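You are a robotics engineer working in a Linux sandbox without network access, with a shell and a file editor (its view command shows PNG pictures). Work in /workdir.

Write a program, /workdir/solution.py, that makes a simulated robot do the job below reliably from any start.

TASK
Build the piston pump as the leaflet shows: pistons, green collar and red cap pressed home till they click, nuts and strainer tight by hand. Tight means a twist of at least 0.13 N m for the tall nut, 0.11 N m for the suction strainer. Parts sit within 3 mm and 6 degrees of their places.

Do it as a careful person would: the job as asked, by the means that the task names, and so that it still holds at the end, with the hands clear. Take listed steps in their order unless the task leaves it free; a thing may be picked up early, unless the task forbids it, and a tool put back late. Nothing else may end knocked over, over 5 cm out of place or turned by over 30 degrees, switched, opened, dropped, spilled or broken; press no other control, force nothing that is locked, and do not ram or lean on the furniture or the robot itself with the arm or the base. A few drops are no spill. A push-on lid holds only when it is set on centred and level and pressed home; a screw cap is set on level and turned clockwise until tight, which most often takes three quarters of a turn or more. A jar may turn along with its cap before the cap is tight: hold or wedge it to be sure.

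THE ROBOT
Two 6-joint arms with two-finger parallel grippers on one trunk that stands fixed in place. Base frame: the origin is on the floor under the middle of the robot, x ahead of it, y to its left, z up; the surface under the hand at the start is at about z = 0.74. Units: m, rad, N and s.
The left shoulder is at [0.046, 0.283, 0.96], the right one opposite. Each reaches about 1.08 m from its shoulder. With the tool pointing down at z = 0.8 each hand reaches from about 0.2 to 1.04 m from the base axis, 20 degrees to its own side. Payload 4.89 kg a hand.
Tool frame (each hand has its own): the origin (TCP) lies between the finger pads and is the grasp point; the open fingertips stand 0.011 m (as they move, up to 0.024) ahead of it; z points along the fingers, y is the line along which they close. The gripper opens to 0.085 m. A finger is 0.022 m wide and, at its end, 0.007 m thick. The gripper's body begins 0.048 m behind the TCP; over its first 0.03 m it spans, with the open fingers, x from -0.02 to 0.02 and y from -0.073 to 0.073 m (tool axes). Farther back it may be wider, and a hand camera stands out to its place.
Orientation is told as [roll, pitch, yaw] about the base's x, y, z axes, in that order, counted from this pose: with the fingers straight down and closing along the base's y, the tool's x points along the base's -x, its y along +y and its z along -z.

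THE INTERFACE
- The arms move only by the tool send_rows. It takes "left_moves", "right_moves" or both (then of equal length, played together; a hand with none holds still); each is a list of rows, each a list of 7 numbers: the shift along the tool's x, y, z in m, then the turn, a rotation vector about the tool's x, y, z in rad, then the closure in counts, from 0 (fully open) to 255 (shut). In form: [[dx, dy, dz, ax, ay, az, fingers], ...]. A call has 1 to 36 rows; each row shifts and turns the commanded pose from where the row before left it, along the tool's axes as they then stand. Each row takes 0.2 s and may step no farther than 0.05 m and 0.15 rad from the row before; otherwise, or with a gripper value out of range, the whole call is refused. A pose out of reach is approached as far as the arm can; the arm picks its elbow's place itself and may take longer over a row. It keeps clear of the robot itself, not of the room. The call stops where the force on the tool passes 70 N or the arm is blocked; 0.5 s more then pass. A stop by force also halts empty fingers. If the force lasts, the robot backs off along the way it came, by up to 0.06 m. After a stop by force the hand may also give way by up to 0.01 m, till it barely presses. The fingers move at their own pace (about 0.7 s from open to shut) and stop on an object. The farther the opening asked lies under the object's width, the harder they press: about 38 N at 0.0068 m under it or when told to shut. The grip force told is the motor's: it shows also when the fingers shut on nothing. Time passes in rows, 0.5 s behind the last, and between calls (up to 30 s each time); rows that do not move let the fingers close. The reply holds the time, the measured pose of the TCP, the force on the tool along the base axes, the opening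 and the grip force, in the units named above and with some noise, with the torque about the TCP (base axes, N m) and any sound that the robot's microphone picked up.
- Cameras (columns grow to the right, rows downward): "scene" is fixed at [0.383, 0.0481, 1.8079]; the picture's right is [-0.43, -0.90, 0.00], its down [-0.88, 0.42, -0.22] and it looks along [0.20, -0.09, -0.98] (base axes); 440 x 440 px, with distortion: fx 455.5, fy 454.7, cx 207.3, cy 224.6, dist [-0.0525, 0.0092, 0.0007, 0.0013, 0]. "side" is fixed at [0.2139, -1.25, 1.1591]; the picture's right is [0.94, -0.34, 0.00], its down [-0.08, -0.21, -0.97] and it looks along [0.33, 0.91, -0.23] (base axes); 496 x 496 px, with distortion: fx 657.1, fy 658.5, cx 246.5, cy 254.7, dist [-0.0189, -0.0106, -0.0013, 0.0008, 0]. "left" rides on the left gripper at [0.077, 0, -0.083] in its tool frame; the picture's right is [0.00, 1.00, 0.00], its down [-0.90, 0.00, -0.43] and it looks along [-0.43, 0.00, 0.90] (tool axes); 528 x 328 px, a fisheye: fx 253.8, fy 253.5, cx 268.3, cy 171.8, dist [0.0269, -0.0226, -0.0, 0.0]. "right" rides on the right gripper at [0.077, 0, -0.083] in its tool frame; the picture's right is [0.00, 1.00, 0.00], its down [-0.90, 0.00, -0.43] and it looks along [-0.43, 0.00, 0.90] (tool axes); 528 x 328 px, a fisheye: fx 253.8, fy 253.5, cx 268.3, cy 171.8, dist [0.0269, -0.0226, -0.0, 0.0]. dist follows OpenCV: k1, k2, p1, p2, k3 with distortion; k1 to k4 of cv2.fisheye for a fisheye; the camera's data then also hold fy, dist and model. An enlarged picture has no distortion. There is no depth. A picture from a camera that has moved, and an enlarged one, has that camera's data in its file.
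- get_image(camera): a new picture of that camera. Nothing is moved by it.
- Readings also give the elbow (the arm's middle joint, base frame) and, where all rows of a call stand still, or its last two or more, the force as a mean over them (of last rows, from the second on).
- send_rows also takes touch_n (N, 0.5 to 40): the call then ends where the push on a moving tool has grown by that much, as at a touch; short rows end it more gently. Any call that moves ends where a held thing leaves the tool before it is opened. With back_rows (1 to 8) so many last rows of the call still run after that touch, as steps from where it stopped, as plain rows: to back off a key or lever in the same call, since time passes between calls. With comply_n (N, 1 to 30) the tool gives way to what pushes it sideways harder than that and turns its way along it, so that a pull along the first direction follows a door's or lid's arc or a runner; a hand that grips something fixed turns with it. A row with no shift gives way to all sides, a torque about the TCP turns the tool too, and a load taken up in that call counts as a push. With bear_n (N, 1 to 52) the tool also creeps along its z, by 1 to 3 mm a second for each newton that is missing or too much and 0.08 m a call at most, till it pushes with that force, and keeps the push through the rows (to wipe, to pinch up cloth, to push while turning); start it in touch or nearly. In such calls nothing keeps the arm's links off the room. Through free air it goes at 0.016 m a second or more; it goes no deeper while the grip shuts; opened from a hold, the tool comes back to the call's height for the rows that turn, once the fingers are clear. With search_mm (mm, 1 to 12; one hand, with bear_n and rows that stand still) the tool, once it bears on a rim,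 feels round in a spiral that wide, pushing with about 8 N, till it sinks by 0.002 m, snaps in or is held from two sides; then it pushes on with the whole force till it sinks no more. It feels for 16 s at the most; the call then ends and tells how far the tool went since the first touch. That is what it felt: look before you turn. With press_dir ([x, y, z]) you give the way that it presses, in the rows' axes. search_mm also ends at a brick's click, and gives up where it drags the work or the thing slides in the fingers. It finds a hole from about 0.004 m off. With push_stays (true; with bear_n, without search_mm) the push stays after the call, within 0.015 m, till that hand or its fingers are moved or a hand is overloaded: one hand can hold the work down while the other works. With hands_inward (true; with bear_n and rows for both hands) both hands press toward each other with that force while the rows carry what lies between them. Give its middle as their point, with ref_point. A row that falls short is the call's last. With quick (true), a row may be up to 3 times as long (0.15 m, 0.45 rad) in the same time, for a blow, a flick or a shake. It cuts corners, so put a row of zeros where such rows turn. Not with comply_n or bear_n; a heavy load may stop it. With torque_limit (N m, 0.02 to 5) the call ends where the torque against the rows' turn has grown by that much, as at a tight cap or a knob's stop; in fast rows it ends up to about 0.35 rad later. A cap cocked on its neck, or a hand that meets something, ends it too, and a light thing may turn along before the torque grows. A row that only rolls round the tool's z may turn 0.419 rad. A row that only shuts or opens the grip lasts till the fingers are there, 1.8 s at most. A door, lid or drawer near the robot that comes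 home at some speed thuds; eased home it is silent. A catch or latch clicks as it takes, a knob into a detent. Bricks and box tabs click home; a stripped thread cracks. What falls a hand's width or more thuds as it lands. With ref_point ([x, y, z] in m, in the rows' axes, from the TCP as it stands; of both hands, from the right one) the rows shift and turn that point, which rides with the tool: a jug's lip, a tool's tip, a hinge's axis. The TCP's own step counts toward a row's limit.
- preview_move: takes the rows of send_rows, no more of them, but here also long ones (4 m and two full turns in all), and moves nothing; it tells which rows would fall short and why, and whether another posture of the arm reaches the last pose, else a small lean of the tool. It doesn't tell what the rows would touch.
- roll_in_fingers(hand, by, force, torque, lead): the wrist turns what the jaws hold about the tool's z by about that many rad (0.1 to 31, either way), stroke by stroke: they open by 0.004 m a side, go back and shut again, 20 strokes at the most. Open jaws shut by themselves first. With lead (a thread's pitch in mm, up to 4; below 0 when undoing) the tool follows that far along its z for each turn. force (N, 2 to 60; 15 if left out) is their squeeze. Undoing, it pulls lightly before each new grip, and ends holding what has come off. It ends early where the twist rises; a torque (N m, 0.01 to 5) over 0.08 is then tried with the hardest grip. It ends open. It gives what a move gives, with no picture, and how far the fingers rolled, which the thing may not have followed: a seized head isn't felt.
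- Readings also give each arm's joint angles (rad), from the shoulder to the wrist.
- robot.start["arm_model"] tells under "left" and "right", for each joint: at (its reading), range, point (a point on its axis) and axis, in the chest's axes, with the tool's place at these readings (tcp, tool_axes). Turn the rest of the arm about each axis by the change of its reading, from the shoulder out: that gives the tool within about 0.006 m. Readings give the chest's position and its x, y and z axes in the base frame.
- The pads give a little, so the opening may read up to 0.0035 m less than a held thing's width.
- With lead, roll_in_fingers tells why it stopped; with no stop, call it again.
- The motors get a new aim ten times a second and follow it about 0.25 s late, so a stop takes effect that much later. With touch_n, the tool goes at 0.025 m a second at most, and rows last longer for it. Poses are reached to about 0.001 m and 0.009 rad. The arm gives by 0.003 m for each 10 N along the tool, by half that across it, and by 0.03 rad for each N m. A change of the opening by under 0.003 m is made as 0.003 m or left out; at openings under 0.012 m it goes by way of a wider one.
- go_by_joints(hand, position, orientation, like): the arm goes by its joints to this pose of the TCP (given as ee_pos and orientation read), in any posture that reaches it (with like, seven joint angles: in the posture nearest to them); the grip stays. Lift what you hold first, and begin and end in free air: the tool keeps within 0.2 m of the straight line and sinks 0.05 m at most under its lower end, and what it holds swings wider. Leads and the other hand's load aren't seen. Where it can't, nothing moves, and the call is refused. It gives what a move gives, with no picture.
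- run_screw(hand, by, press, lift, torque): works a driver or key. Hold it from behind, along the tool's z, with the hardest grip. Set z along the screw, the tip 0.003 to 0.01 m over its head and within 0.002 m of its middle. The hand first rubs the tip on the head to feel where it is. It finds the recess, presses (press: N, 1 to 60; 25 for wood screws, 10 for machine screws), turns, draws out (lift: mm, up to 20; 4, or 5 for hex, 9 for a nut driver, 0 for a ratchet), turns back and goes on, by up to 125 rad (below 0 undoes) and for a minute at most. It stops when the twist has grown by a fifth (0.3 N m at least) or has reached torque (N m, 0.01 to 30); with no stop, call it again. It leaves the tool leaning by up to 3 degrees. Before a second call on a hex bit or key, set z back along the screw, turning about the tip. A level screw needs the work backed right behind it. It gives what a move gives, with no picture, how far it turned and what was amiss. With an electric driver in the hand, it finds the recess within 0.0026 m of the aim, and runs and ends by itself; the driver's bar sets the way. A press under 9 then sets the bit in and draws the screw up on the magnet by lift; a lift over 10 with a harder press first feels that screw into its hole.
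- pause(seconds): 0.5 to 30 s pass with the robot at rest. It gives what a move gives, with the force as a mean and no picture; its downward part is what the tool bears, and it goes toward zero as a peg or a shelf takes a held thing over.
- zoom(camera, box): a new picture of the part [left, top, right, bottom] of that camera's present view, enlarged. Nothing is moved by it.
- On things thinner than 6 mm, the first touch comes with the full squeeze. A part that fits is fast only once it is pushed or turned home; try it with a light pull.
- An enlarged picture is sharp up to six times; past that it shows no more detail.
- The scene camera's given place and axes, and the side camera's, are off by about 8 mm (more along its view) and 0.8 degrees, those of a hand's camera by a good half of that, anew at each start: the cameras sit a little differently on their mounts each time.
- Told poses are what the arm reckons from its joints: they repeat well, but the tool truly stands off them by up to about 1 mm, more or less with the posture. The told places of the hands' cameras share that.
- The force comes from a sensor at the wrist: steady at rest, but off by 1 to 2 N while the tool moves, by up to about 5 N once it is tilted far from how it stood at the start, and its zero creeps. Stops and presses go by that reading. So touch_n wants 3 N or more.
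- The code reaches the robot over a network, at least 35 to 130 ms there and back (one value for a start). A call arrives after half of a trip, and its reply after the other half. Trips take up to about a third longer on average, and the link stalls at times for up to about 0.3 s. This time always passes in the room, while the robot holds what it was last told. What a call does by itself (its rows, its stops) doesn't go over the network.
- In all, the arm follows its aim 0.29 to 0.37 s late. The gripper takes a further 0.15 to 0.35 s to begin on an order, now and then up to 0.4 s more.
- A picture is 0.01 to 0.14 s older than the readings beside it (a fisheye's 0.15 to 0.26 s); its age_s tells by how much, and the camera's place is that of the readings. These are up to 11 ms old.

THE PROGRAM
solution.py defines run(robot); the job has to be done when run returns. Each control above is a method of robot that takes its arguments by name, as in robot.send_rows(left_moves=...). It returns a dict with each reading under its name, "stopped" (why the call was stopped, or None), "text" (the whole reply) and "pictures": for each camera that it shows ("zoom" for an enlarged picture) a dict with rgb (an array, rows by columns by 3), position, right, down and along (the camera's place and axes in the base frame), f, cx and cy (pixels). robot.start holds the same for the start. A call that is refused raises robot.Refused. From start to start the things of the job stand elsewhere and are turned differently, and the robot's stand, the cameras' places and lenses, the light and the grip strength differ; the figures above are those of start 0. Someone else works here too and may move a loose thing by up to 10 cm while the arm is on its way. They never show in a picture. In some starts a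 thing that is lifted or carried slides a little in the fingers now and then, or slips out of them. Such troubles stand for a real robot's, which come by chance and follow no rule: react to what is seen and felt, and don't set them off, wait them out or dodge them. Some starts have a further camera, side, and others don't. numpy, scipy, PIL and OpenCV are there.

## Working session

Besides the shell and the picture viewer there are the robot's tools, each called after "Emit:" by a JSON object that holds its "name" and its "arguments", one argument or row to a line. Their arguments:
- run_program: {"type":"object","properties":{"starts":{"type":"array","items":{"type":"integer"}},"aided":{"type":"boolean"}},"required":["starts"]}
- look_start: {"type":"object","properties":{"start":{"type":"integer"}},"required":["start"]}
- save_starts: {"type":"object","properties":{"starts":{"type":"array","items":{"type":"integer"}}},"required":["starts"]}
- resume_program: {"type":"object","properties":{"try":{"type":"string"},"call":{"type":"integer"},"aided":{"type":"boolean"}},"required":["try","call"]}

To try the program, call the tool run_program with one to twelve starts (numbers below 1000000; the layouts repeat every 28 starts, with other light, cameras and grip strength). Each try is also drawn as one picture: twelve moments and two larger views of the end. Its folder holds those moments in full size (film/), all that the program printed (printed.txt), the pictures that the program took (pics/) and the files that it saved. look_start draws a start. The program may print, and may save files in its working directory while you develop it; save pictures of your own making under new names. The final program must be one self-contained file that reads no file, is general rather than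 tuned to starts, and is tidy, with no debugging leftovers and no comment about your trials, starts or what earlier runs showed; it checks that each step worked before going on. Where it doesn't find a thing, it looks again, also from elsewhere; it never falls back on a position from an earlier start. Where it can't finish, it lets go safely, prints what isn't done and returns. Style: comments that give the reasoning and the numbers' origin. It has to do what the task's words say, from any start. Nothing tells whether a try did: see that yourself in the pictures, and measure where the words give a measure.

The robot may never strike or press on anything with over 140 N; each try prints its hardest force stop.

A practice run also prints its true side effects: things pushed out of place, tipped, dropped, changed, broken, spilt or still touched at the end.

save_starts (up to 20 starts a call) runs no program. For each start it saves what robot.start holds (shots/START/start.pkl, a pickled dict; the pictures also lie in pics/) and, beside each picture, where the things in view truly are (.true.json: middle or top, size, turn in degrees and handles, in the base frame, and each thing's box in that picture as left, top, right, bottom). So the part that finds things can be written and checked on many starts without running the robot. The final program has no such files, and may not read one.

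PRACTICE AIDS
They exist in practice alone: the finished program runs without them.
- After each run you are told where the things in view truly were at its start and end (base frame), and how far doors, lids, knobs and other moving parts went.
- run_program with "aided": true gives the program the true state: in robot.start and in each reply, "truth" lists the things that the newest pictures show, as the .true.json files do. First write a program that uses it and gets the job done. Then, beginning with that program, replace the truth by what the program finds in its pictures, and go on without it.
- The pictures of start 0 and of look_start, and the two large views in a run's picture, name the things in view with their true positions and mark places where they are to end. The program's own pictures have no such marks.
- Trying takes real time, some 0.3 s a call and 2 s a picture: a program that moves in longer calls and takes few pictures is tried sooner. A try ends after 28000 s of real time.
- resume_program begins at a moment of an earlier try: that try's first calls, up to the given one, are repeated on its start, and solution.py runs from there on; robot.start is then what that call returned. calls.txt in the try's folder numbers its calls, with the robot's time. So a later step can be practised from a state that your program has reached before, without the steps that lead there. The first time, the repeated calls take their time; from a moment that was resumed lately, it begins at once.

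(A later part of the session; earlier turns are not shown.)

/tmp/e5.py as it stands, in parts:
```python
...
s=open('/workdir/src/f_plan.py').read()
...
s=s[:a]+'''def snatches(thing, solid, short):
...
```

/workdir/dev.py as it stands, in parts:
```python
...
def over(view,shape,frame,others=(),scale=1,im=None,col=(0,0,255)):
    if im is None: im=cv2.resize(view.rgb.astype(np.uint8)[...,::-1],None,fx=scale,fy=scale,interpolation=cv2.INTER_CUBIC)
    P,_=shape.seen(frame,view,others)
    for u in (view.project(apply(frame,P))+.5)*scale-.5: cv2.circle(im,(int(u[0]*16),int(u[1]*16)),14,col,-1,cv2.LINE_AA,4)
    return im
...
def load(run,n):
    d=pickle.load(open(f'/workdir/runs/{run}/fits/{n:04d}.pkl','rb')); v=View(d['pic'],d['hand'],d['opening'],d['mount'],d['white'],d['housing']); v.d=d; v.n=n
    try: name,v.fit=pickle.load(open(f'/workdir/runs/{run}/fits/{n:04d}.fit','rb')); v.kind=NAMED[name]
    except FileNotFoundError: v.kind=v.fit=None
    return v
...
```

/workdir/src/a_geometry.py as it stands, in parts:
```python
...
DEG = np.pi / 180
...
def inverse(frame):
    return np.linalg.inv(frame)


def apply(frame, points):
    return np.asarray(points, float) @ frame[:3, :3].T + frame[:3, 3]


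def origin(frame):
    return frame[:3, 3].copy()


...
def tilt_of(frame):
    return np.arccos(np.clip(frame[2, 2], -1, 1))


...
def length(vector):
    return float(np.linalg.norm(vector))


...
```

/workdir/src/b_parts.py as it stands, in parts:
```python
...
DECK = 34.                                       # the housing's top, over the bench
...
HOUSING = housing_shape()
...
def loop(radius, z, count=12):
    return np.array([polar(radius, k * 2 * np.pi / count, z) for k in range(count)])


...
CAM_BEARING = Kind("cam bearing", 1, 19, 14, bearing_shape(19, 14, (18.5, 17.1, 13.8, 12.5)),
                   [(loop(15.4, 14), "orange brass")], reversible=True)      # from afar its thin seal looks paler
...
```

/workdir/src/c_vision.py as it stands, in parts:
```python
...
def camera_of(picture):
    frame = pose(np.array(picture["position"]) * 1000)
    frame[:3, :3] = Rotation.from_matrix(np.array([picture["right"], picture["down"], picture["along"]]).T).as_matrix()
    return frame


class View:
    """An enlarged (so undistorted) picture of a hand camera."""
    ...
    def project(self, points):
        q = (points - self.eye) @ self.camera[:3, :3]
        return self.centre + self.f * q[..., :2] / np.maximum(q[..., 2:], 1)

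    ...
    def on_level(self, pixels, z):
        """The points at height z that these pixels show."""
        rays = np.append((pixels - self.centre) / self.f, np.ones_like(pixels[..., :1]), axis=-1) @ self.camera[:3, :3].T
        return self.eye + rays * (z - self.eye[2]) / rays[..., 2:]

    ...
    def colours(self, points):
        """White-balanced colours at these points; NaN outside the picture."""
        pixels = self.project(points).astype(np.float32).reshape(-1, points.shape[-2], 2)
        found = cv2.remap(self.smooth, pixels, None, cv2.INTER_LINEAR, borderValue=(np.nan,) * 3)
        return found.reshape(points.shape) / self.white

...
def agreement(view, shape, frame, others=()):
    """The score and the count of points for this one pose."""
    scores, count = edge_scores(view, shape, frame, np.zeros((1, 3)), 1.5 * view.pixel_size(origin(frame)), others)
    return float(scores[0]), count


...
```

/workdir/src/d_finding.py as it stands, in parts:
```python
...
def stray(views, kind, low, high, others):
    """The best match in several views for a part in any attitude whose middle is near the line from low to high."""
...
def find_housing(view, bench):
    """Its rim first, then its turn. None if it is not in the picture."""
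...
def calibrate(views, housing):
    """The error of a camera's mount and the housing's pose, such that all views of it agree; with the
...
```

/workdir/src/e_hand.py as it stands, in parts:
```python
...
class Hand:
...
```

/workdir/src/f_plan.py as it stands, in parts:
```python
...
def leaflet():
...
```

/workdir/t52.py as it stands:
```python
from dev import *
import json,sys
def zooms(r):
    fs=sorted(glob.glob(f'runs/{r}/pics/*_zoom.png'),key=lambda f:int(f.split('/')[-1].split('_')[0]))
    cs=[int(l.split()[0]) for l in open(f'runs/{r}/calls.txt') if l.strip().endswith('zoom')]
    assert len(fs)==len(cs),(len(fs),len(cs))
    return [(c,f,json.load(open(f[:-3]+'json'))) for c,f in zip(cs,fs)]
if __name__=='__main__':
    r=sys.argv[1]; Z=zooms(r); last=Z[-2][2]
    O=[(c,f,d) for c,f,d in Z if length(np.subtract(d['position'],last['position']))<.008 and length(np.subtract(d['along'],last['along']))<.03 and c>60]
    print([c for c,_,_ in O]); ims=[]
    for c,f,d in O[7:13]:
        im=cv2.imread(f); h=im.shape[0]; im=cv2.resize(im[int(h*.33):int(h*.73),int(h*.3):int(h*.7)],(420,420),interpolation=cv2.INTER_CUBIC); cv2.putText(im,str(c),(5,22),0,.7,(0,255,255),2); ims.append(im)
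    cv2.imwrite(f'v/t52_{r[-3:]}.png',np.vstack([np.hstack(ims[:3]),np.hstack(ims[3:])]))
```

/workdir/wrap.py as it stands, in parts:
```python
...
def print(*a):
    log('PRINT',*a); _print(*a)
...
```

View /workdir/v/t54.png

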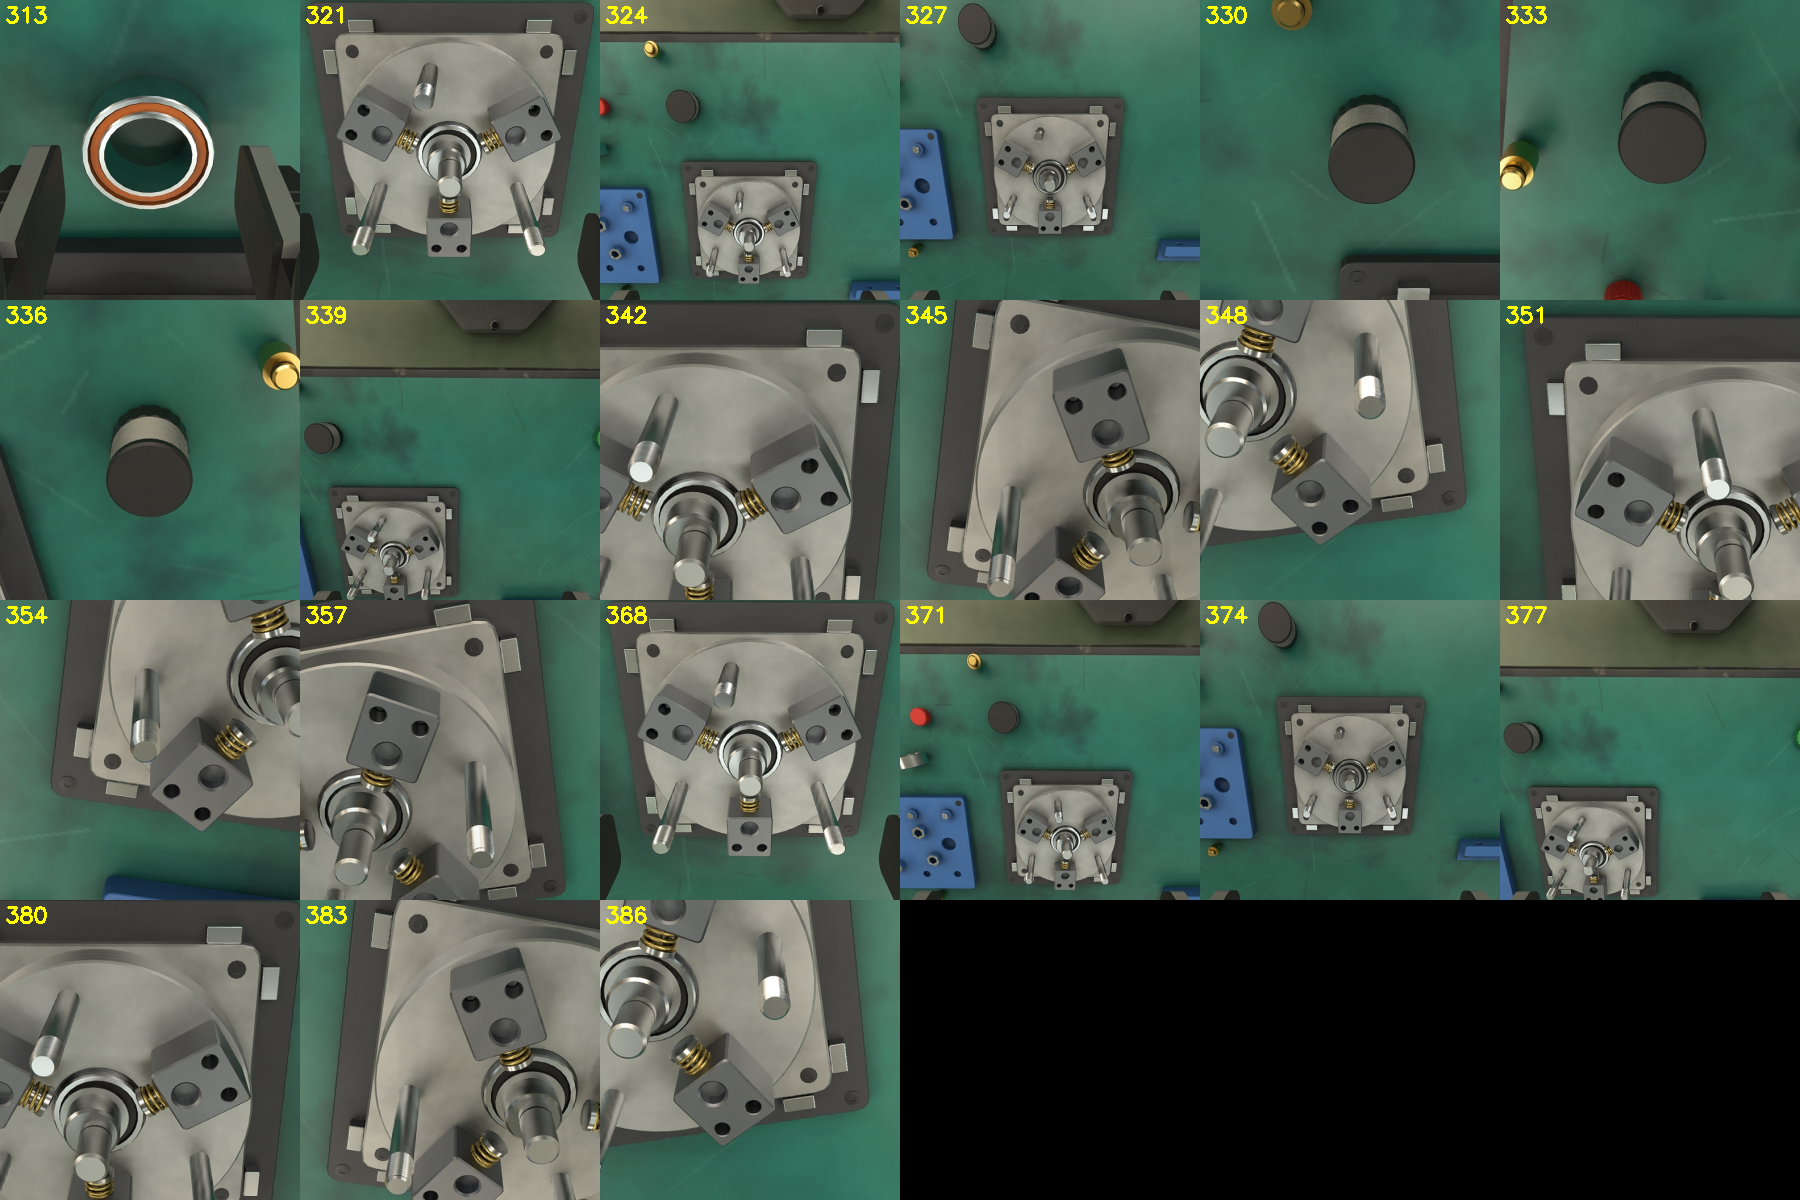

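```bash
cd /workdir && cat > t55.py <<'E'
from t52 import *
class R:
    Refused=Exception
    start=pickle.load(open('/workdir/shots/0/start.pkl','rb'))
LENS=Hand(R(),'right').lens
def mk(z,mount,white,H):
    c,f,d=z; d=dict(d,rgb=cv2.imread(f)[...,::-1]); v=View(d,camera_of(d)@inverse(LENS),85,mount,white,H); v.n=c; return v
def rebuild(r):
    Z=zooms(r); H=find_housing(mk(Z[0],np.eye(4),np.ones(3),None),740); out={}
    for side,zs in (('right',Z[1:6]),('left',Z[6:11])):
        vs=[mk(z,np.eye(4),np.ones(3),None) for z in zs]; m,H,sh=calibrate(vs,H)
        deck=apply(H,np.vstack([loop(radius,DECK,20) for radius in (30,38,45)]))
        out[side]=m,np.nanmedian(np.vstack([v.colours(deck) for v in vs]),axis=0),H
    return out
if __name__=='__main__':
    r='057_start533'; C=rebuild(r); pickle.dump(C,open('c533.pkl','wb'))
    Z={z[0]:z for z in zooms(r)}; print(Z[342][2].keys()); S=leaflet()
    for cs in ((342,345,348),(351,354,357),(380,383,386),(330,333,336)):
        best=None
        for side in C:
            vs=[mk(Z[c],*C[side]) for c in cs]; H=C[side][2]; oth=[(HOUSING,H),*[(s.kind.shape,H@s.place) for s in S[:8]]]
            a=np.mean([agreement(v,HOUSING,H,oth[1:])[0] for v in vs])
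            if best is None or a>best[0]: best=a,side,vs,H,oth
        a,side,vs,H,oth=best
        # the point that the views aim at
        A=sum(np.eye(3)-np.outer(d,d) for d in [ (v.on_level(np.array(v.rgb.shape[1::-1])/2,0)-v.eye)/length(v.on_level(np.array(v.rgb.shape[1::-1])/2,0)-v.eye) for v in vs])
        b=sum((np.eye(3)-np.outer(d,d))@v.eye for v in vs for d in [(v.on_level(np.array(v.rgb.shape[1::-1])/2,0)-v.eye)/length(v.on_level(np.array(v.rgb.shape[1::-1])/2,0)-v.eye)])
        m=np.linalg.solve(A,b); ov=mk(Z[{342:339,351:339,380:377,330:327}[cs[0]]],*C[side]); px=ov.project(m)
        low,high=ov.on_level(px,H[2,3]+3),ov.on_level(px,H[2,3]+(107 if cs[0]!=330 else 52))
        t0=time.time(); t=stray(vs,CAM_BEARING,low,high,oth)
        print(cs,side,round(a,2),m-origin(H),t and (round(t.quality,2),t.middle-origin(H),round(tilt_of(t.frame)/DEG)),round(time.time()-t0))
        pickle.dump((cs,side,low,high),open(f'c533_{cs[0]}.pkl','wb'))
        if t: cv2.imwrite(f'v/t55_{cs[0]}.png',np.hstack([cv2.resize(over(v,t.kind.shape,t.frame,oth),(450,450)) for v in vs]))
    cv2.imwrite('v/t55.png',np.vstack([cv2.imread(f) for f in sorted(glob.glob('v/t55_*.png'))]))
E
time python3 t55.py; ls runs/*/fits/*.stray | wc -l; grep -h STRAY runs/*/log.txt | sed 's/.*\] //' | awk '{print}' | cut -c1-110 | sort | head -150
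```

```text
dict_keys(['position', 'right', 'down', 'along', 'f', 'cx', 'cy', 'age_s'])
(342, 345, 348) right 0.7 [-41.72  24.03  54.3 ] (np.float64(0.36), array([-62.04,  25.15,  70.37]), 89) 5
(351, 354, 357) right 0.62 [-47.84 -34.09  54.09] (np.float64(0.36), array([-57.49, -33.29,  46.67]), 107) 5
(380, 383, 386) right 0.71 [-40.52  23.69  54.65] (np.float64(0.61), array([-46.05,  30.63,  44.66]), 98) 5
(330, 333, 336) right 0.51 [-158.78  -85.88   26.89] (np.float64(0.43), array([-147.43,  -80.95,   18.33]), 91) 5
168
camshaft 63s NONE
camshaft 68s NONE
camshaft 68s NONE
camshaft 70s NONE
camshaft 73s NONE
camshaft 73s NONE
camshaft 73s NONE
camshaft 74s NONE
camshaft 74s NONE
camshaft 74s NONE
camshaft 75s NONE
camshaft 76s NONE
camshaft 78s NONE
camshaft 78s NONE
camshaft 78s NONE
camshaft 79s NONE
camshaft 79s NONE
camshaft 80s NONE
camshaft 81s NONE
camshaft 81s NONE
camshaft 81s NONE
camshaft 82s NONE
camshaft 82s NONE
camshaft 83s NONE
camshaft 85s NONE
green collar 5s NONE
green collar 5s NONE
sprung piston 8s NONE
sprung piston 9s NONE
sprung piston 9s NONE
sprung piston 9s NONE
suction strainer 24s NONE
suction strainer 26s NONE
suction strainer 26s NONE
suction strainer 28s NONE
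tilt 0
tilt 0
tilt 1
tilt 1
tilt 1
tilt 1
tilt 1
tilt 1
tilt 101
tilt 108
tilt 120
tilt 126
tilt 126
tilt 126
tilt 126
tilt 126
tilt 127
tilt 139
tilt 139
tilt 143
tilt 143
tilt 143
tilt 144
tilt 144
tilt 145
tilt 145
tilt 146
tilt 147
tilt 147
tilt 148
tilt 149
tilt 149
tilt 15
tilt 150
tilt 150
tilt 159
tilt 159
tilt 160
tilt 160
tilt 161
tilt 161
tilt 161
tilt 162
tilt 162
tilt 162
tilt 163
tilt 164
tilt 164
tilt 164
tilt 164
tilt 165
tilt 17
tilt 170
tilt 170
tilt 170
tilt 170
tilt 176
tilt 177
tilt 179
tilt 179
tilt 18
tilt 2
tilt 2
tilt 2
tilt 2
tilt 20
tilt 20
tilt 22
tilt 26
tilt 28
tilt 3
tilt 3
tilt 30
tilt 32
tilt 33
tilt 33
tilt 35
tilt 35
tilt 36
tilt 36
tilt 36
tilt 36
tilt 36
tilt 36
tilt 36
tilt 37
tilt 39
tilt 4
tilt 4
tilt 40
tilt 54
tilt 56
tilt 56
tilt 69
tilt 70
tilt 70
tilt 70
tilt 70
tilt 70
tilt 73
tilt 74
tilt 78
tilt 78
tilt 79
tilt 82
tilt 88
tilt 89
tilt 89
tilt 89
tilt 89
tilt 89
tilt 89
tilt 90
tilt 90
tilt 90
real	0m27.244s
user	0m31.171s
sys	0m0.284s
```

View /workdir/v/t55.png

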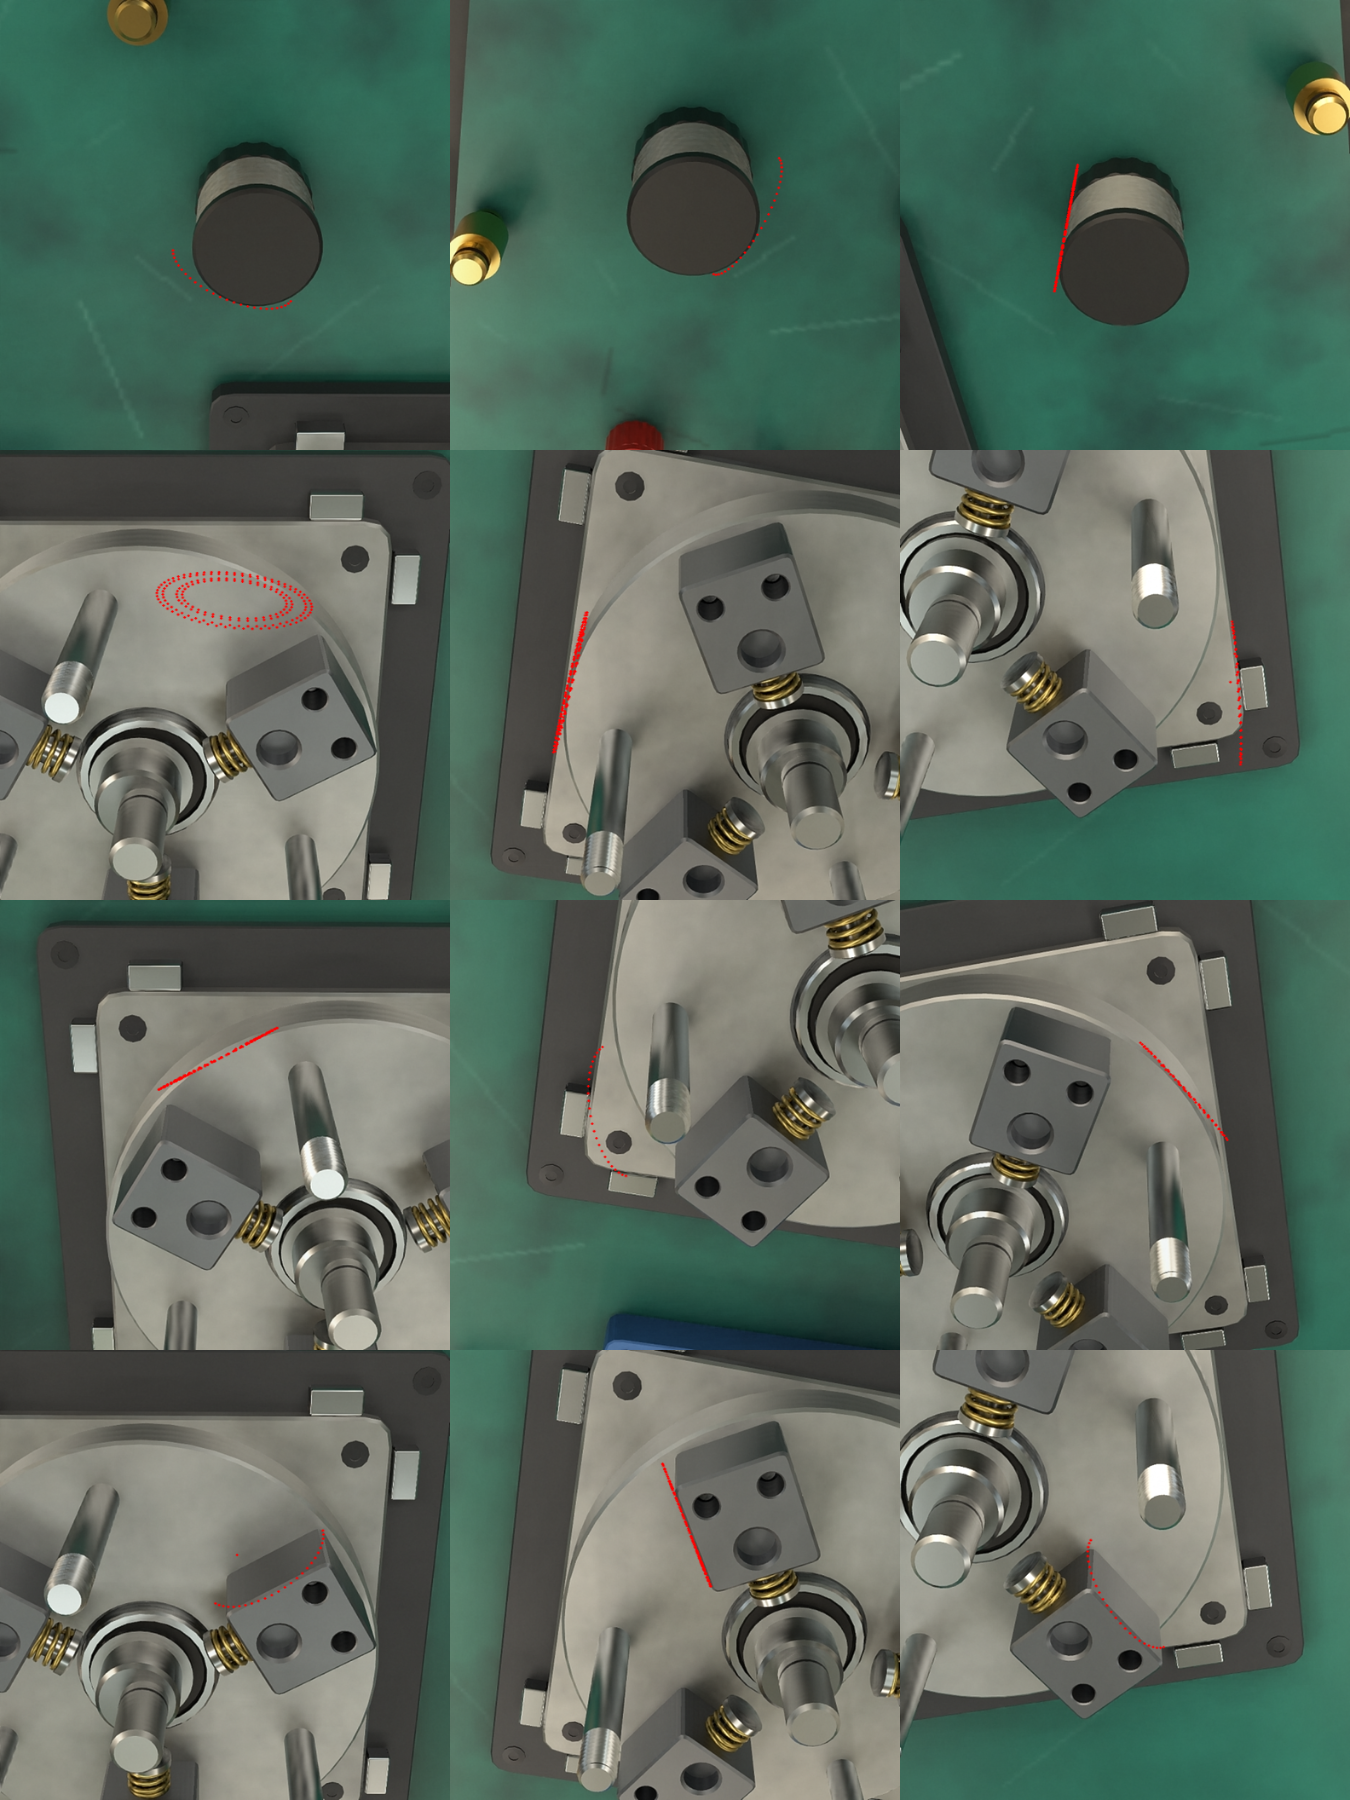

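```bash
cd /workdir && grep -H STRAY runs/*/log.txt | grep -v NONE | sed 's/runs.//; s/.log.txt:   STRAY//; s/middle//' | cut -c1-130 | awk '{$1=$1};1'; sed -n '/class Shape/,$p' src/a_geometry.py
```

```text
028_start30@[577, 580, 583] camshaft 71s q 0.82 [99.9 36.9 17.4] tilt 78
028_start30@[1612, 1615, 1618] green collar 10s q 0.81 [-90.7 225.5 30.3] tilt 1
028_start30@[1854, 1857, 1860] cam bearing 15s q 0.21 [ 1.1 1.5 19.3] tilt 1
028_start30@[1863, 1866, 1869] cam bearing 15s q 0.71 [-32.5 239.3 18.4] tilt 90
028_start37@[356, 359, 362] suction strainer 27s q 0.18 [ 127.5 -454.5 60.4] tilt 40
028_start37@[656, 659, 662] camshaft 67s q 0.23 [ 121.7 -418. -0.1] tilt 160
028_start37@[665, 668, 671] camshaft 70s q 0.01 [ 303.8 -330.1 -0. ] tilt 148
028_start37@[747, 750, 753] camshaft 75s q 0.13 [239. 236.9 80.2] tilt 147
028_start37@[814, 817, 820] camshaft 73s q 0.21 [-58.9 7.2 60.6] tilt 170
028_start37@[823, 826, 829] camshaft 79s q 0.29 [-19.9 -3.9 101.4] tilt 149
028_start37@[832, 835, 838] camshaft 81s q 0.16 [-41.1 -13.9 116.3] tilt 22
028_start37@[887, 890, 893] camshaft 75s q 0.23 [ 121.6 -424.6 1.2] tilt 159
028_start37@[896, 899, 902] camshaft 77s q 0.12 [ 281.2 -239.2 1.5] tilt 126
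028_start37@[947, 950, 953] camshaft 74s q 0.21 [ 140.4 -379. 74.7] tilt 150
028_start37@[1310, 1313, 1316] camshaft 55s q 0.23 [ 121.3 -418.3 -0. ] tilt 160
028_start37@[1386, 1389, 1392] camshaft 73s q 0.22 [-258.1 241.3 55.2] tilt 170
028_start37@[1484, 1487, 1490] camshaft 70s q 0.26 [ 84.2 -384.1 55.7] tilt 170
028_start37@[1493, 1496, 1499] camshaft 74s q 0.24 [ 84.6 -462.4 44.2] tilt 170
028_start37@[1547, 1550, 1553] camshaft 75s q 0.25 [-63.2 -44.8 31.2] tilt 120
028_start37@[1556, 1559, 1562] camshaft 71s q 0.26 [-234. -153. 32.2] tilt 82
028_start37@[1596, 1599, 1602] camshaft 77s q 0.13 [-4.4 42.9 93.7] tilt 33
028_start37@[1605, 1608, 1611] camshaft 76s q 0.19 [45.7 11.9 55.6] tilt 139
029_start58@[596, 599, 602] tall nut 14s q 0.70 [ 22.7 -242.1 24.6] tilt 89
034_start81@[315, 318, 321] cam bearing 14s q 0.89 [-14.7 390.7 7.1] tilt 0
034_start81@[437, 440, 443] green collar 5s q 0.31 [-19. -2.3 55.1] tilt 93
034_start81@[446, 449, 452] green collar 5s q 0.33 [-13.4 53.7 44. ] tilt 73
034_start81@[455, 458, 461] green collar 5s q 0.50 [52.9 18.7 43.7] tilt 89
034_start81@[505, 508, 511] green collar 6s q 0.30 [-22.5 0.6 95.1] tilt 90
034_start81@[514, 517, 520] green collar 6s q 0.37 [-13.9 54.1 44. ] tilt 74
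034_start81@[523, 526, 529] green collar 6s q 0.33 [24. 26.3 99.3] tilt 90
034_start81@[535, 538, 541] green collar 6s q 0.35 [-72.4 29.1 104. ] tilt 92
034_start81@[544, 547, 550] green collar 6s q 0.45 [-76. -24.4 84.1] tilt 91
035_start51@[231, 234, 237] sprung piston 11s q 0.38 [ -2.8 47.2 110.5] tilt 143
035_start51@[240, 243, 246] sprung piston 10s q 0.24 [-25. -3. 88.4] tilt 30
035_start51@[249, 252, 255] sprung piston 10s q 0.26 [-48.5 -4.8 108.5] tilt 35
035_start51@[266, 269, 272] sprung piston 8s q 0.15 [-58.3 43.2 76.5] tilt 37
035_start51@[275, 278, 281] sprung piston 9s q 0.42 [-56.9 -21.3 87.9] tilt 176
035_start51@[284, 287, 290] sprung piston 10s q 0.35 [10.9 34.7 93.6] tilt 91
035_start51@[302, 305, 308] sprung piston 9s q 0.32 [ -5.9 -39.3 107.5] tilt 144
035_start51@[311, 314, 317] sprung piston 9s q 0.34 [-46.2 -10.9 77.4] tilt 149
035_start51@[395, 398, 401] sprung piston 10s q 0.20 [-24.9 25.8 43.8] tilt 33
035_start51@[404, 407, 410] sprung piston 10s q 0.21 [-64.8 -25.9 71.5] tilt 2
035_start51@[413, 416, 419] sprung piston 10s q 0.38 [27.5 9.6 46.9] tilt 177
035_start51@[425, 428, 431] sprung piston 10s q 0.36 [ 7.1 54.5 113.1] tilt 145
035_start51@[434, 437, 440] sprung piston 10s q 0.33 [-22.1 -7.5 73.9] tilt 163
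035_start51@[446, 449, 452] sprung piston 9s q 0.32 [ -2.1 -37.1 106.4] tilt 144
035_start51@[472, 475, 478] sprung piston 9s q 0.29 [ 256.3 -624.7 16.6] tilt 179
035_start51@[525, 528, 531] sprung piston 9s q 0.32 [ -1.7 -37.6 106.6] tilt 143
035_start51@[543, 546, 549] sprung piston 10s q 0.38 [ 4. -59. 115.4] tilt 159
035_start51@[561, 564, 567] sprung piston 9s q 0.36 [-25.6 23. 41.1] tilt 89
035_start51@[570, 573, 576] sprung piston 10s q 0.23 [-65. -24.4 72.8] tilt 1
035_start51@[579, 582, 585] sprung piston 10s q 0.37 [31.6 8.7 48.9] tilt 161
035_start51@[591, 594, 597] sprung piston 10s q 0.35 [ 6.6 54.4 113. ] tilt 146
035_start51@[600, 603, 606] sprung piston 9s q 0.21 [-23.9 -4. 85.1] tilt 56
036_start35@[227, 230, 233] sprung piston 9s q 0.51 [ 87.4 268.7 13.9] tilt 3
036_start35@[241, 244, 247] sprung piston 9s q 0.19 [-23.7 -6.6 84.6] tilt 54
036_start35@[250, 253, 256] sprung piston 9s q 0.43 [-10.5 56. 107. ] tilt 165
036_start35@[259, 262, 265] sprung piston 8s q 0.35 [32. 10.7 54.8] tilt 145
036_start35@[276, 279, 282] sprung piston 8s q 0.15 [-60.9 42.8 74.6] tilt 36
036_start35@[285, 288, 291] sprung piston 8s q 0.24 [-66.8 -28. 68.6] tilt 4
036_start35@[303, 306, 309] sprung piston 8s q 0.35 [-24.6 -10.6 31.1] tilt 150
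036_start35@[315, 318, 321] sprung piston 9s q 0.24 [ 280.9 -622.9 8.6] tilt 18
036_start35@[371, 374, 377] sprung piston 8s q 0.60 [ 87.6 268.2 15.7] tilt 2
036_start35@[392, 395, 398] sprung piston 9s q 0.57 [ 87.3 267.8 15.5] tilt 2
036_start35@[406, 409, 412] sprung piston 10s q 0.35 [-24.3 -28.3 56.8] tilt 108
036_start35@[415, 418, 421] sprung piston 10s q 0.42 [-10.6 55.9 107.3] tilt 164
036_start35@[424, 427, 430] sprung piston 10s q 0.47 [35. 31.2 96.9] tilt 91
036_start35@[441, 444, 447] sprung piston 9s q 0.16 [-57.1 40.5 79.1] tilt 32
036_start35@[450, 453, 456] sprung piston 9s q 0.27 [-65.8 -25.4 75. ] tilt 1
036_start35@[468, 471, 474] sprung piston 8s q 0.33 [-12.3 -1.8 37.9] tilt 90
036_start35@[531, 534, 537] sprung piston 8s q 0.62 [ 87.3 267.9 15.3] tilt 3
040_start36@[383, 386, 389] green collar 6s q 0.83 [22.8 26.7 47.7] tilt 36
041_start36@[365, 368, 371] green collar 5s q 0.34 [ 2.9 10.6 62.7] tilt 70
041_start36@[378, 381, 384] green collar 6s q 0.39 [19.8 43.4 67.5] tilt 90
041_start36@[387, 390, 393] green collar 7s q 0.38 [-21.1 -2.8 82.7] tilt 90
041_start36@[396, 399, 402] green collar 6s q 0.29 [ -1.6 -17.4 80.3] tilt 89
041_start36@[408, 411, 414] green collar 6s q 0.37 [-42. 33.3 47.4] tilt 93
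041_start36@[417, 420, 423] green collar 7s q 0.83 [22.9 26.7 47.3] tilt 35
041_start36@[443, 446, 449] green collar 5s q 0.33 [ 2.7 10.4 62.6] tilt 70
041_start36@[456, 459, 462] green collar 6s q 0.45 [22.1 35.7 51.9] tilt 90
041_start36@[465, 468, 471] green collar 6s q 0.41 [-21.3 -2.6 82.6] tilt 90
041_start36@[474, 477, 480] green collar 6s q 0.30 [ -1. -16.4 80.4] tilt 88
041_start36@[486, 489, 492] green collar 6s q 0.25 [-52.5 0.7 77.3] tilt 91
041_start36@[495, 498, 501] green collar 6s q 0.78 [23.2 26.6 47.3] tilt 36
041_start36@[522, 525, 528] green collar 6s q 0.35 [ 2.9 10.2 62.7] tilt 70
041_start36@[535, 538, 541] green collar 6s q 0.83 [22.9 26.8 47.8] tilt 36
041_start36@[562, 565, 568] green collar 5s q 0.33 [ 3.5 10.1 61.5] tilt 70
041_start36@[575, 578, 581] green collar 6s q 0.34 [18.5 37.3 69. ] tilt 69
041_start36@[584, 587, 590] green collar 6s q 0.39 [-21. -2.8 82.8] tilt 90
041_start36@[593, 596, 599] green collar 6s q 0.31 [ -1.5 -16.6 80.2] tilt 89
041_start36@[605, 608, 611] green collar 6s q 0.39 [-41.5 33.5 45.6] tilt 93
041_start36@[614, 617, 620] green collar 7s q 0.77 [23. 27. 47.6] tilt 36
041_start36@[641, 644, 647] green collar 5s q 0.34 [ 3.1 10.4 60.9] tilt 70
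041_start36@[654, 657, 660] green collar 6s q 0.83 [22.9 26.7 47.7] tilt 36
043_start36@[365, 368, 371] green collar 6s q 0.77 [-44.8 -4. 50.2] tilt 90
043_start36@[391, 394, 397] green collar 5s q 0.91 [-62.9 11.7 38.4] tilt 0
043_start36@[463, 466, 469] transfer tube 12s q 0.99 [42. 35.4 41.4] tilt 89
043_start36@[541, 544, 547] transfer tube 11s q 0.16 [14.4 37.6 70.9] tilt 39
043_start36@[550, 553, 556] transfer tube 13s q 0.19 [-28.6 -7.7 99.6] tilt 20
043_start36@[559, 562, 565] transfer tube 12s q 0.15 [ -2.3 -16.9 111.7] tilt 36
043_start36@[571, 574, 577] transfer tube 11s q 0.19 [-75.2 39. 110.9] tilt 79
043_start36@[580, 583, 586] transfer tube 11s q 0.14 [-63.2 -31.5 80.8] tilt 56
043_start36@[589, 592, 595] transfer tube 11s q 0.14 [ 2.6 30.7 111.3] tilt 2
043_start36@[605, 608, 611] transfer tube 13s q 0.20 [80.7 51.5 3.8] tilt 17
043_start36@[614, 617, 620] transfer tube 13s q 0.27 [-15.6 2.4 107.4] tilt 20
043_start36@[623, 626, 629] transfer tube 14s q 0.17 [ 4.4 -23. 108.5] tilt 4
044_start42@[94, 97, 100] main bearing 9s q 0.74 [-2.5 20. 40.4] tilt 1
044_start42@[195, 198, 201] pump element 79s q 0.67 [-144.7 -85.9 12.3] tilt 1
044_start42@[300, 303, 306] sprung piston 9s q 0.84 [-6.6 -1.5 29.8] tilt 162
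044_start42@[327, 330, 333] sprung piston 8s q 0.95 [-5.4 -1. 28. ] tilt 164
044_start42@[351, 354, 357] sprung piston 8s q 0.52 [ 1. -3.8 38.8] tilt 78
044_start42@[372, 375, 378] sprung piston 9s q 0.32 [ 3.5 16.5 84.3] tilt 126
044_start42@[381, 384, 387] sprung piston 9s q 0.22 [-64.2 -22.1 70.5] tilt 162
044_start42@[393, 396, 399] sprung piston 9s q 0.63 [-8.7 -0.2 30.9] tilt 147
044_start42@[421, 424, 427] sprung piston 9s q 0.56 [-7. -3.5 33.4] tilt 162
044_start42@[442, 445, 448] sprung piston 9s q 0.33 [29.7 1. 56.8] tilt 164
044_start42@[451, 454, 457] sprung piston 9s q 0.33 [-62.3 -12.4 106.3] tilt 126
044_start42@[476, 479, 482] sprung piston 10s q 0.31 [ 1.1 -18.3 85.1] tilt 126
044_start42@[485, 488, 491] sprung piston 10s q 0.25 [-244.5 -96.3 3.1] tilt 164
044_start42@[501, 504, 507] sprung piston 10s q 0.31 [-260.6 209.8 57.6] tilt 161
044_start42@[510, 513, 516] sprung piston 9s q 0.35 [-263.7 273.8 41.8] tilt 101
044_start42@[519, 522, 525] sprung piston 9s q 0.45 [-236.9 188. 5.1] tilt 98
044_start42@[629, 632, 635] sprung piston 9s q 0.50 [44.2 36.5 38.1] tilt 91
044_start42@[642, 645, 648] sprung piston 7s q 0.32 [40.4 16.7 82.6] tilt 143
044_start42@[651, 654, 657] sprung piston 10s q 0.35 [-22.6 -10.8 77.1] tilt 161
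044_start42@[660, 663, 666] sprung piston 9s q 0.33 [ -9.5 46.1 113. ] tilt 126
044_start42@[672, 675, 678] sprung piston 9s q 0.25 [-43.4 31.5 50.8] tilt 179
044_start42@[681, 684, 687] sprung piston 7s q 0.30 [-63.4 -12.1 106.2] tilt 127
044_start42@[697, 700, 703] sprung piston 9s q 0.26 [-124.1 -115.6 15.3] tilt 15
044_start43@[269, 272, 275] collector ring 229s q 0.31 [-32.6 57.7 62.2] tilt 26
044_start43@[284, 287, 290] collector ring 225s q 0.32 [-32.3 57.6 61.8] tilt 28
044_start43@[439, 442, 445] suction strainer 15s q 0.22 [-36.1 54.2 65.6] tilt 139
044_start43@[451, 454, 457] suction strainer 15s q 0.79 [225. -1.9 17.1] tilt 91
class Shape:
    """What a camera can see of a thing: its edges, and the solids that may hide them."""
    SKIN = 0.3                                   # solids are this much thinner than their edges
    RAY = np.geomspace(0.7, 130, 30)             # where a line of sight is tested for solids

    def __init__(self, spacing=2.):
        self.spacing = spacing
        self.points, self.tangents = np.zeros((0, 3)), np.zeros((0, 3))
        self.walls, self.solids = [], []

    def _add(self, points, tangents):
        self.points = np.vstack([self.points, points])
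        self.tangents = np.vstack([self.tangents, tangents])
        return self

    def _segment(self, a, b):
        a, b = np.asarray(a, float), np.asarray(b, float)
        count = max(2, int(length(b - a) / self.spacing))
        share = (np.arange(count)[:, None] + 0.5) / count
        return a + (b - a) * share, np.tile((b - a) / length(b - a), (count, 1))

    def line(self, a, b):
        return self._add(*self._segment(a, b))

    def circle(self, radius, z, at=(0, 0), frame=np.eye(4), flutes=0, depth=0.):
        a = np.linspace(0, 2 * np.pi, max(14, int(2 * np.pi * radius / self.spacing)), endpoint=False)
        points, ahead = (np.c_[at[0] + r * np.cos(b), at[1] + r * np.sin(b), np.full(len(a), z)]
                         for b in (a, a + 1e-4) for r in [radius * (1 - depth * np.sin(flutes * b / 2) ** 2)])
        tangents = (ahead - points) / np.linalg.norm(ahead - points, axis=1)[:, None]
        return self._add(apply(frame, points), tangents @ frame[:3, :3].T)

    def arcs(self, *circles):
        """The upper parts of circles (radius, z) round a thing that lies with its x down."""
        for radius, z in circles:
            angles = np.pi + span(0.8, self.spacing / radius)
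            self._add([polar(radius, angle, z) for angle in angles], [polar(1, angle + np.pi / 2) for angle in angles])
        return self

    def flanks(self, *stretches):
        """Outlines (radius, from z, to z) round the z axis."""
        self.walls += [(np.zeros(2), *stretch) for stretch in stretches]
        return self

    def polygon(self, corners, z, rounding=0.):
        """The sides of a polygon, without their ends where the corners are rounded."""
        corners = np.c_[corners, np.full(len(corners), z)]
        for a, b in zip(corners, np.roll(corners, -1, axis=0)):
            trim = (b - a) / length(b - a) * rounding
            self.line(a + trim, b - trim)
        return self

    def drum(self, profile, at=(0, 0), bore=0., outline=True):
        """A turned solid; the profile is a list of (radius, z), rising."""
        radii, heights = np.array(profile, float).T

        def inside(p):
            r = np.hypot(p[..., 0] - at[0], p[..., 1] - at[1])
            return ((p[..., 2] > heights[0] + self.SKIN) & (p[..., 2] < heights[-1] - self.SKIN)
                    & (r < np.interp(p[..., 2], heights, radii) - self.SKIN) & (r >= bore + self.SKIN * (bore > 0)))
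        self.solids.append(inside)
        if outline:
            self.walls += [(np.array(at, float), r0, z0 + 0.5, z1 - 0.5)
                           for (r0, z0), (r1, z1) in zip(profile, profile[1:]) if r0 == r1 and z1 - z0 > 3]
        return self

    def prism(self, corners, z0, z1):
        """A convex upright solid; the corners run anticlockwise."""
        corners = np.asarray(corners, float)
        sides = np.roll(corners, -1, axis=0) - corners
        normals = np.c_[sides[:, 1], -sides[:, 0]] / np.linalg.norm(sides, axis=1)[:, None]
        limits = (normals * corners).sum(axis=1) - self.SKIN
        self.solids.append(lambda p: (p[..., 2] > z0 + self.SKIN) & (p[..., 2] < z1 - self.SKIN)
                           & (p[..., :2] @ normals.T < limits).all(axis=-1))
        return self

    def contains(self, points):
        return sum([inside(points) for inside in self.solids], np.zeros(points.shape[:-1])) > 0

    def seen(self, frame, view, others=()):
        """The edges that the view can show when the thing stands at frame: points and tangents in the
        thing's own axes. others lists the (shape, pose) of things that may be in the way."""
        eye = apply(inverse(frame), view.eye)
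        parts = [(self.points, self.tangents)]
        for at, radius, z0, z1 in self.walls:
            dx, dy = eye[:2] - at
            if np.hypot(dx, dy) > 2 * radius:
                half = np.arccos(radius / np.hypot(dx, dy))
                for angle in np.arctan2(dy, dx) + np.array([-half, half]):
                    parts.append(self._segment(polar(radius, angle, z0) + [*at, 0], polar(radius, angle, z1) + [*at, 0]))
        points, tangents = (np.vstack(column) for column in zip(*parts))
        sight = (eye - points) / np.linalg.norm(eye - points, axis=1)[:, None]
        rays = points[:, None] + sight[:, None] * self.RAY[:, None]
        hidden = self.contains(rays).any(axis=1) | (np.abs((sight * tangents).sum(axis=1)) > 0.97)
        for shape, where in [*others, *view.fingers]:
            hidden |= shape.contains(apply(inverse(where) @ frame, rays)).any(axis=1)
        shown = ~hidden & view.holds(apply(frame, points))
        return points[shown], tangents[shown]


def rectangle(x0, x1, y0, y1):
    return [(x0, y0), (x1, y0), (x1, y1), (x0, y1)]


def hexagon(across_flats, at=(0, 0)):
    return [polar(across_flats / np.sqrt(3), k * 60 * DEG)[:2] + at for k in range(6)]


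def tip_depth(opening):
    """How far the fingertips stand ahead of the TCP: they swing on 57.5 mm links whose pivots lie
    5.7 mm outside the pads of the shut gripper; 11 mm when open, 24.5 mm at the most."""
    return np.sqrt(57.5 ** 2 - (opening / 2 - 5.7) ** 2) - 33.0


def finger_shape(opening):
    """The fingers in the hand's axes (x ahead, z up): pads, their backs, and the links above them."""
    shape, tip = Shape(), -tip_depth(opening)
    for side in (-1, 1):
        for half_width, inner, outer, z0, z1 in ((11.8, -0.4, 8.5, tip - 0.8, tip + 40), (9, 0, 15, tip + 8, tip + 45),
                                                 (21, -1.5, 45, tip + 36, 90)):
            y0, y1 = sorted([side * (opening / 2 + inner), side * (opening / 2 + outer)])
            shape.prism(rectangle(-half_width, half_width, y0, y1), z0, z1)
    return shape
```

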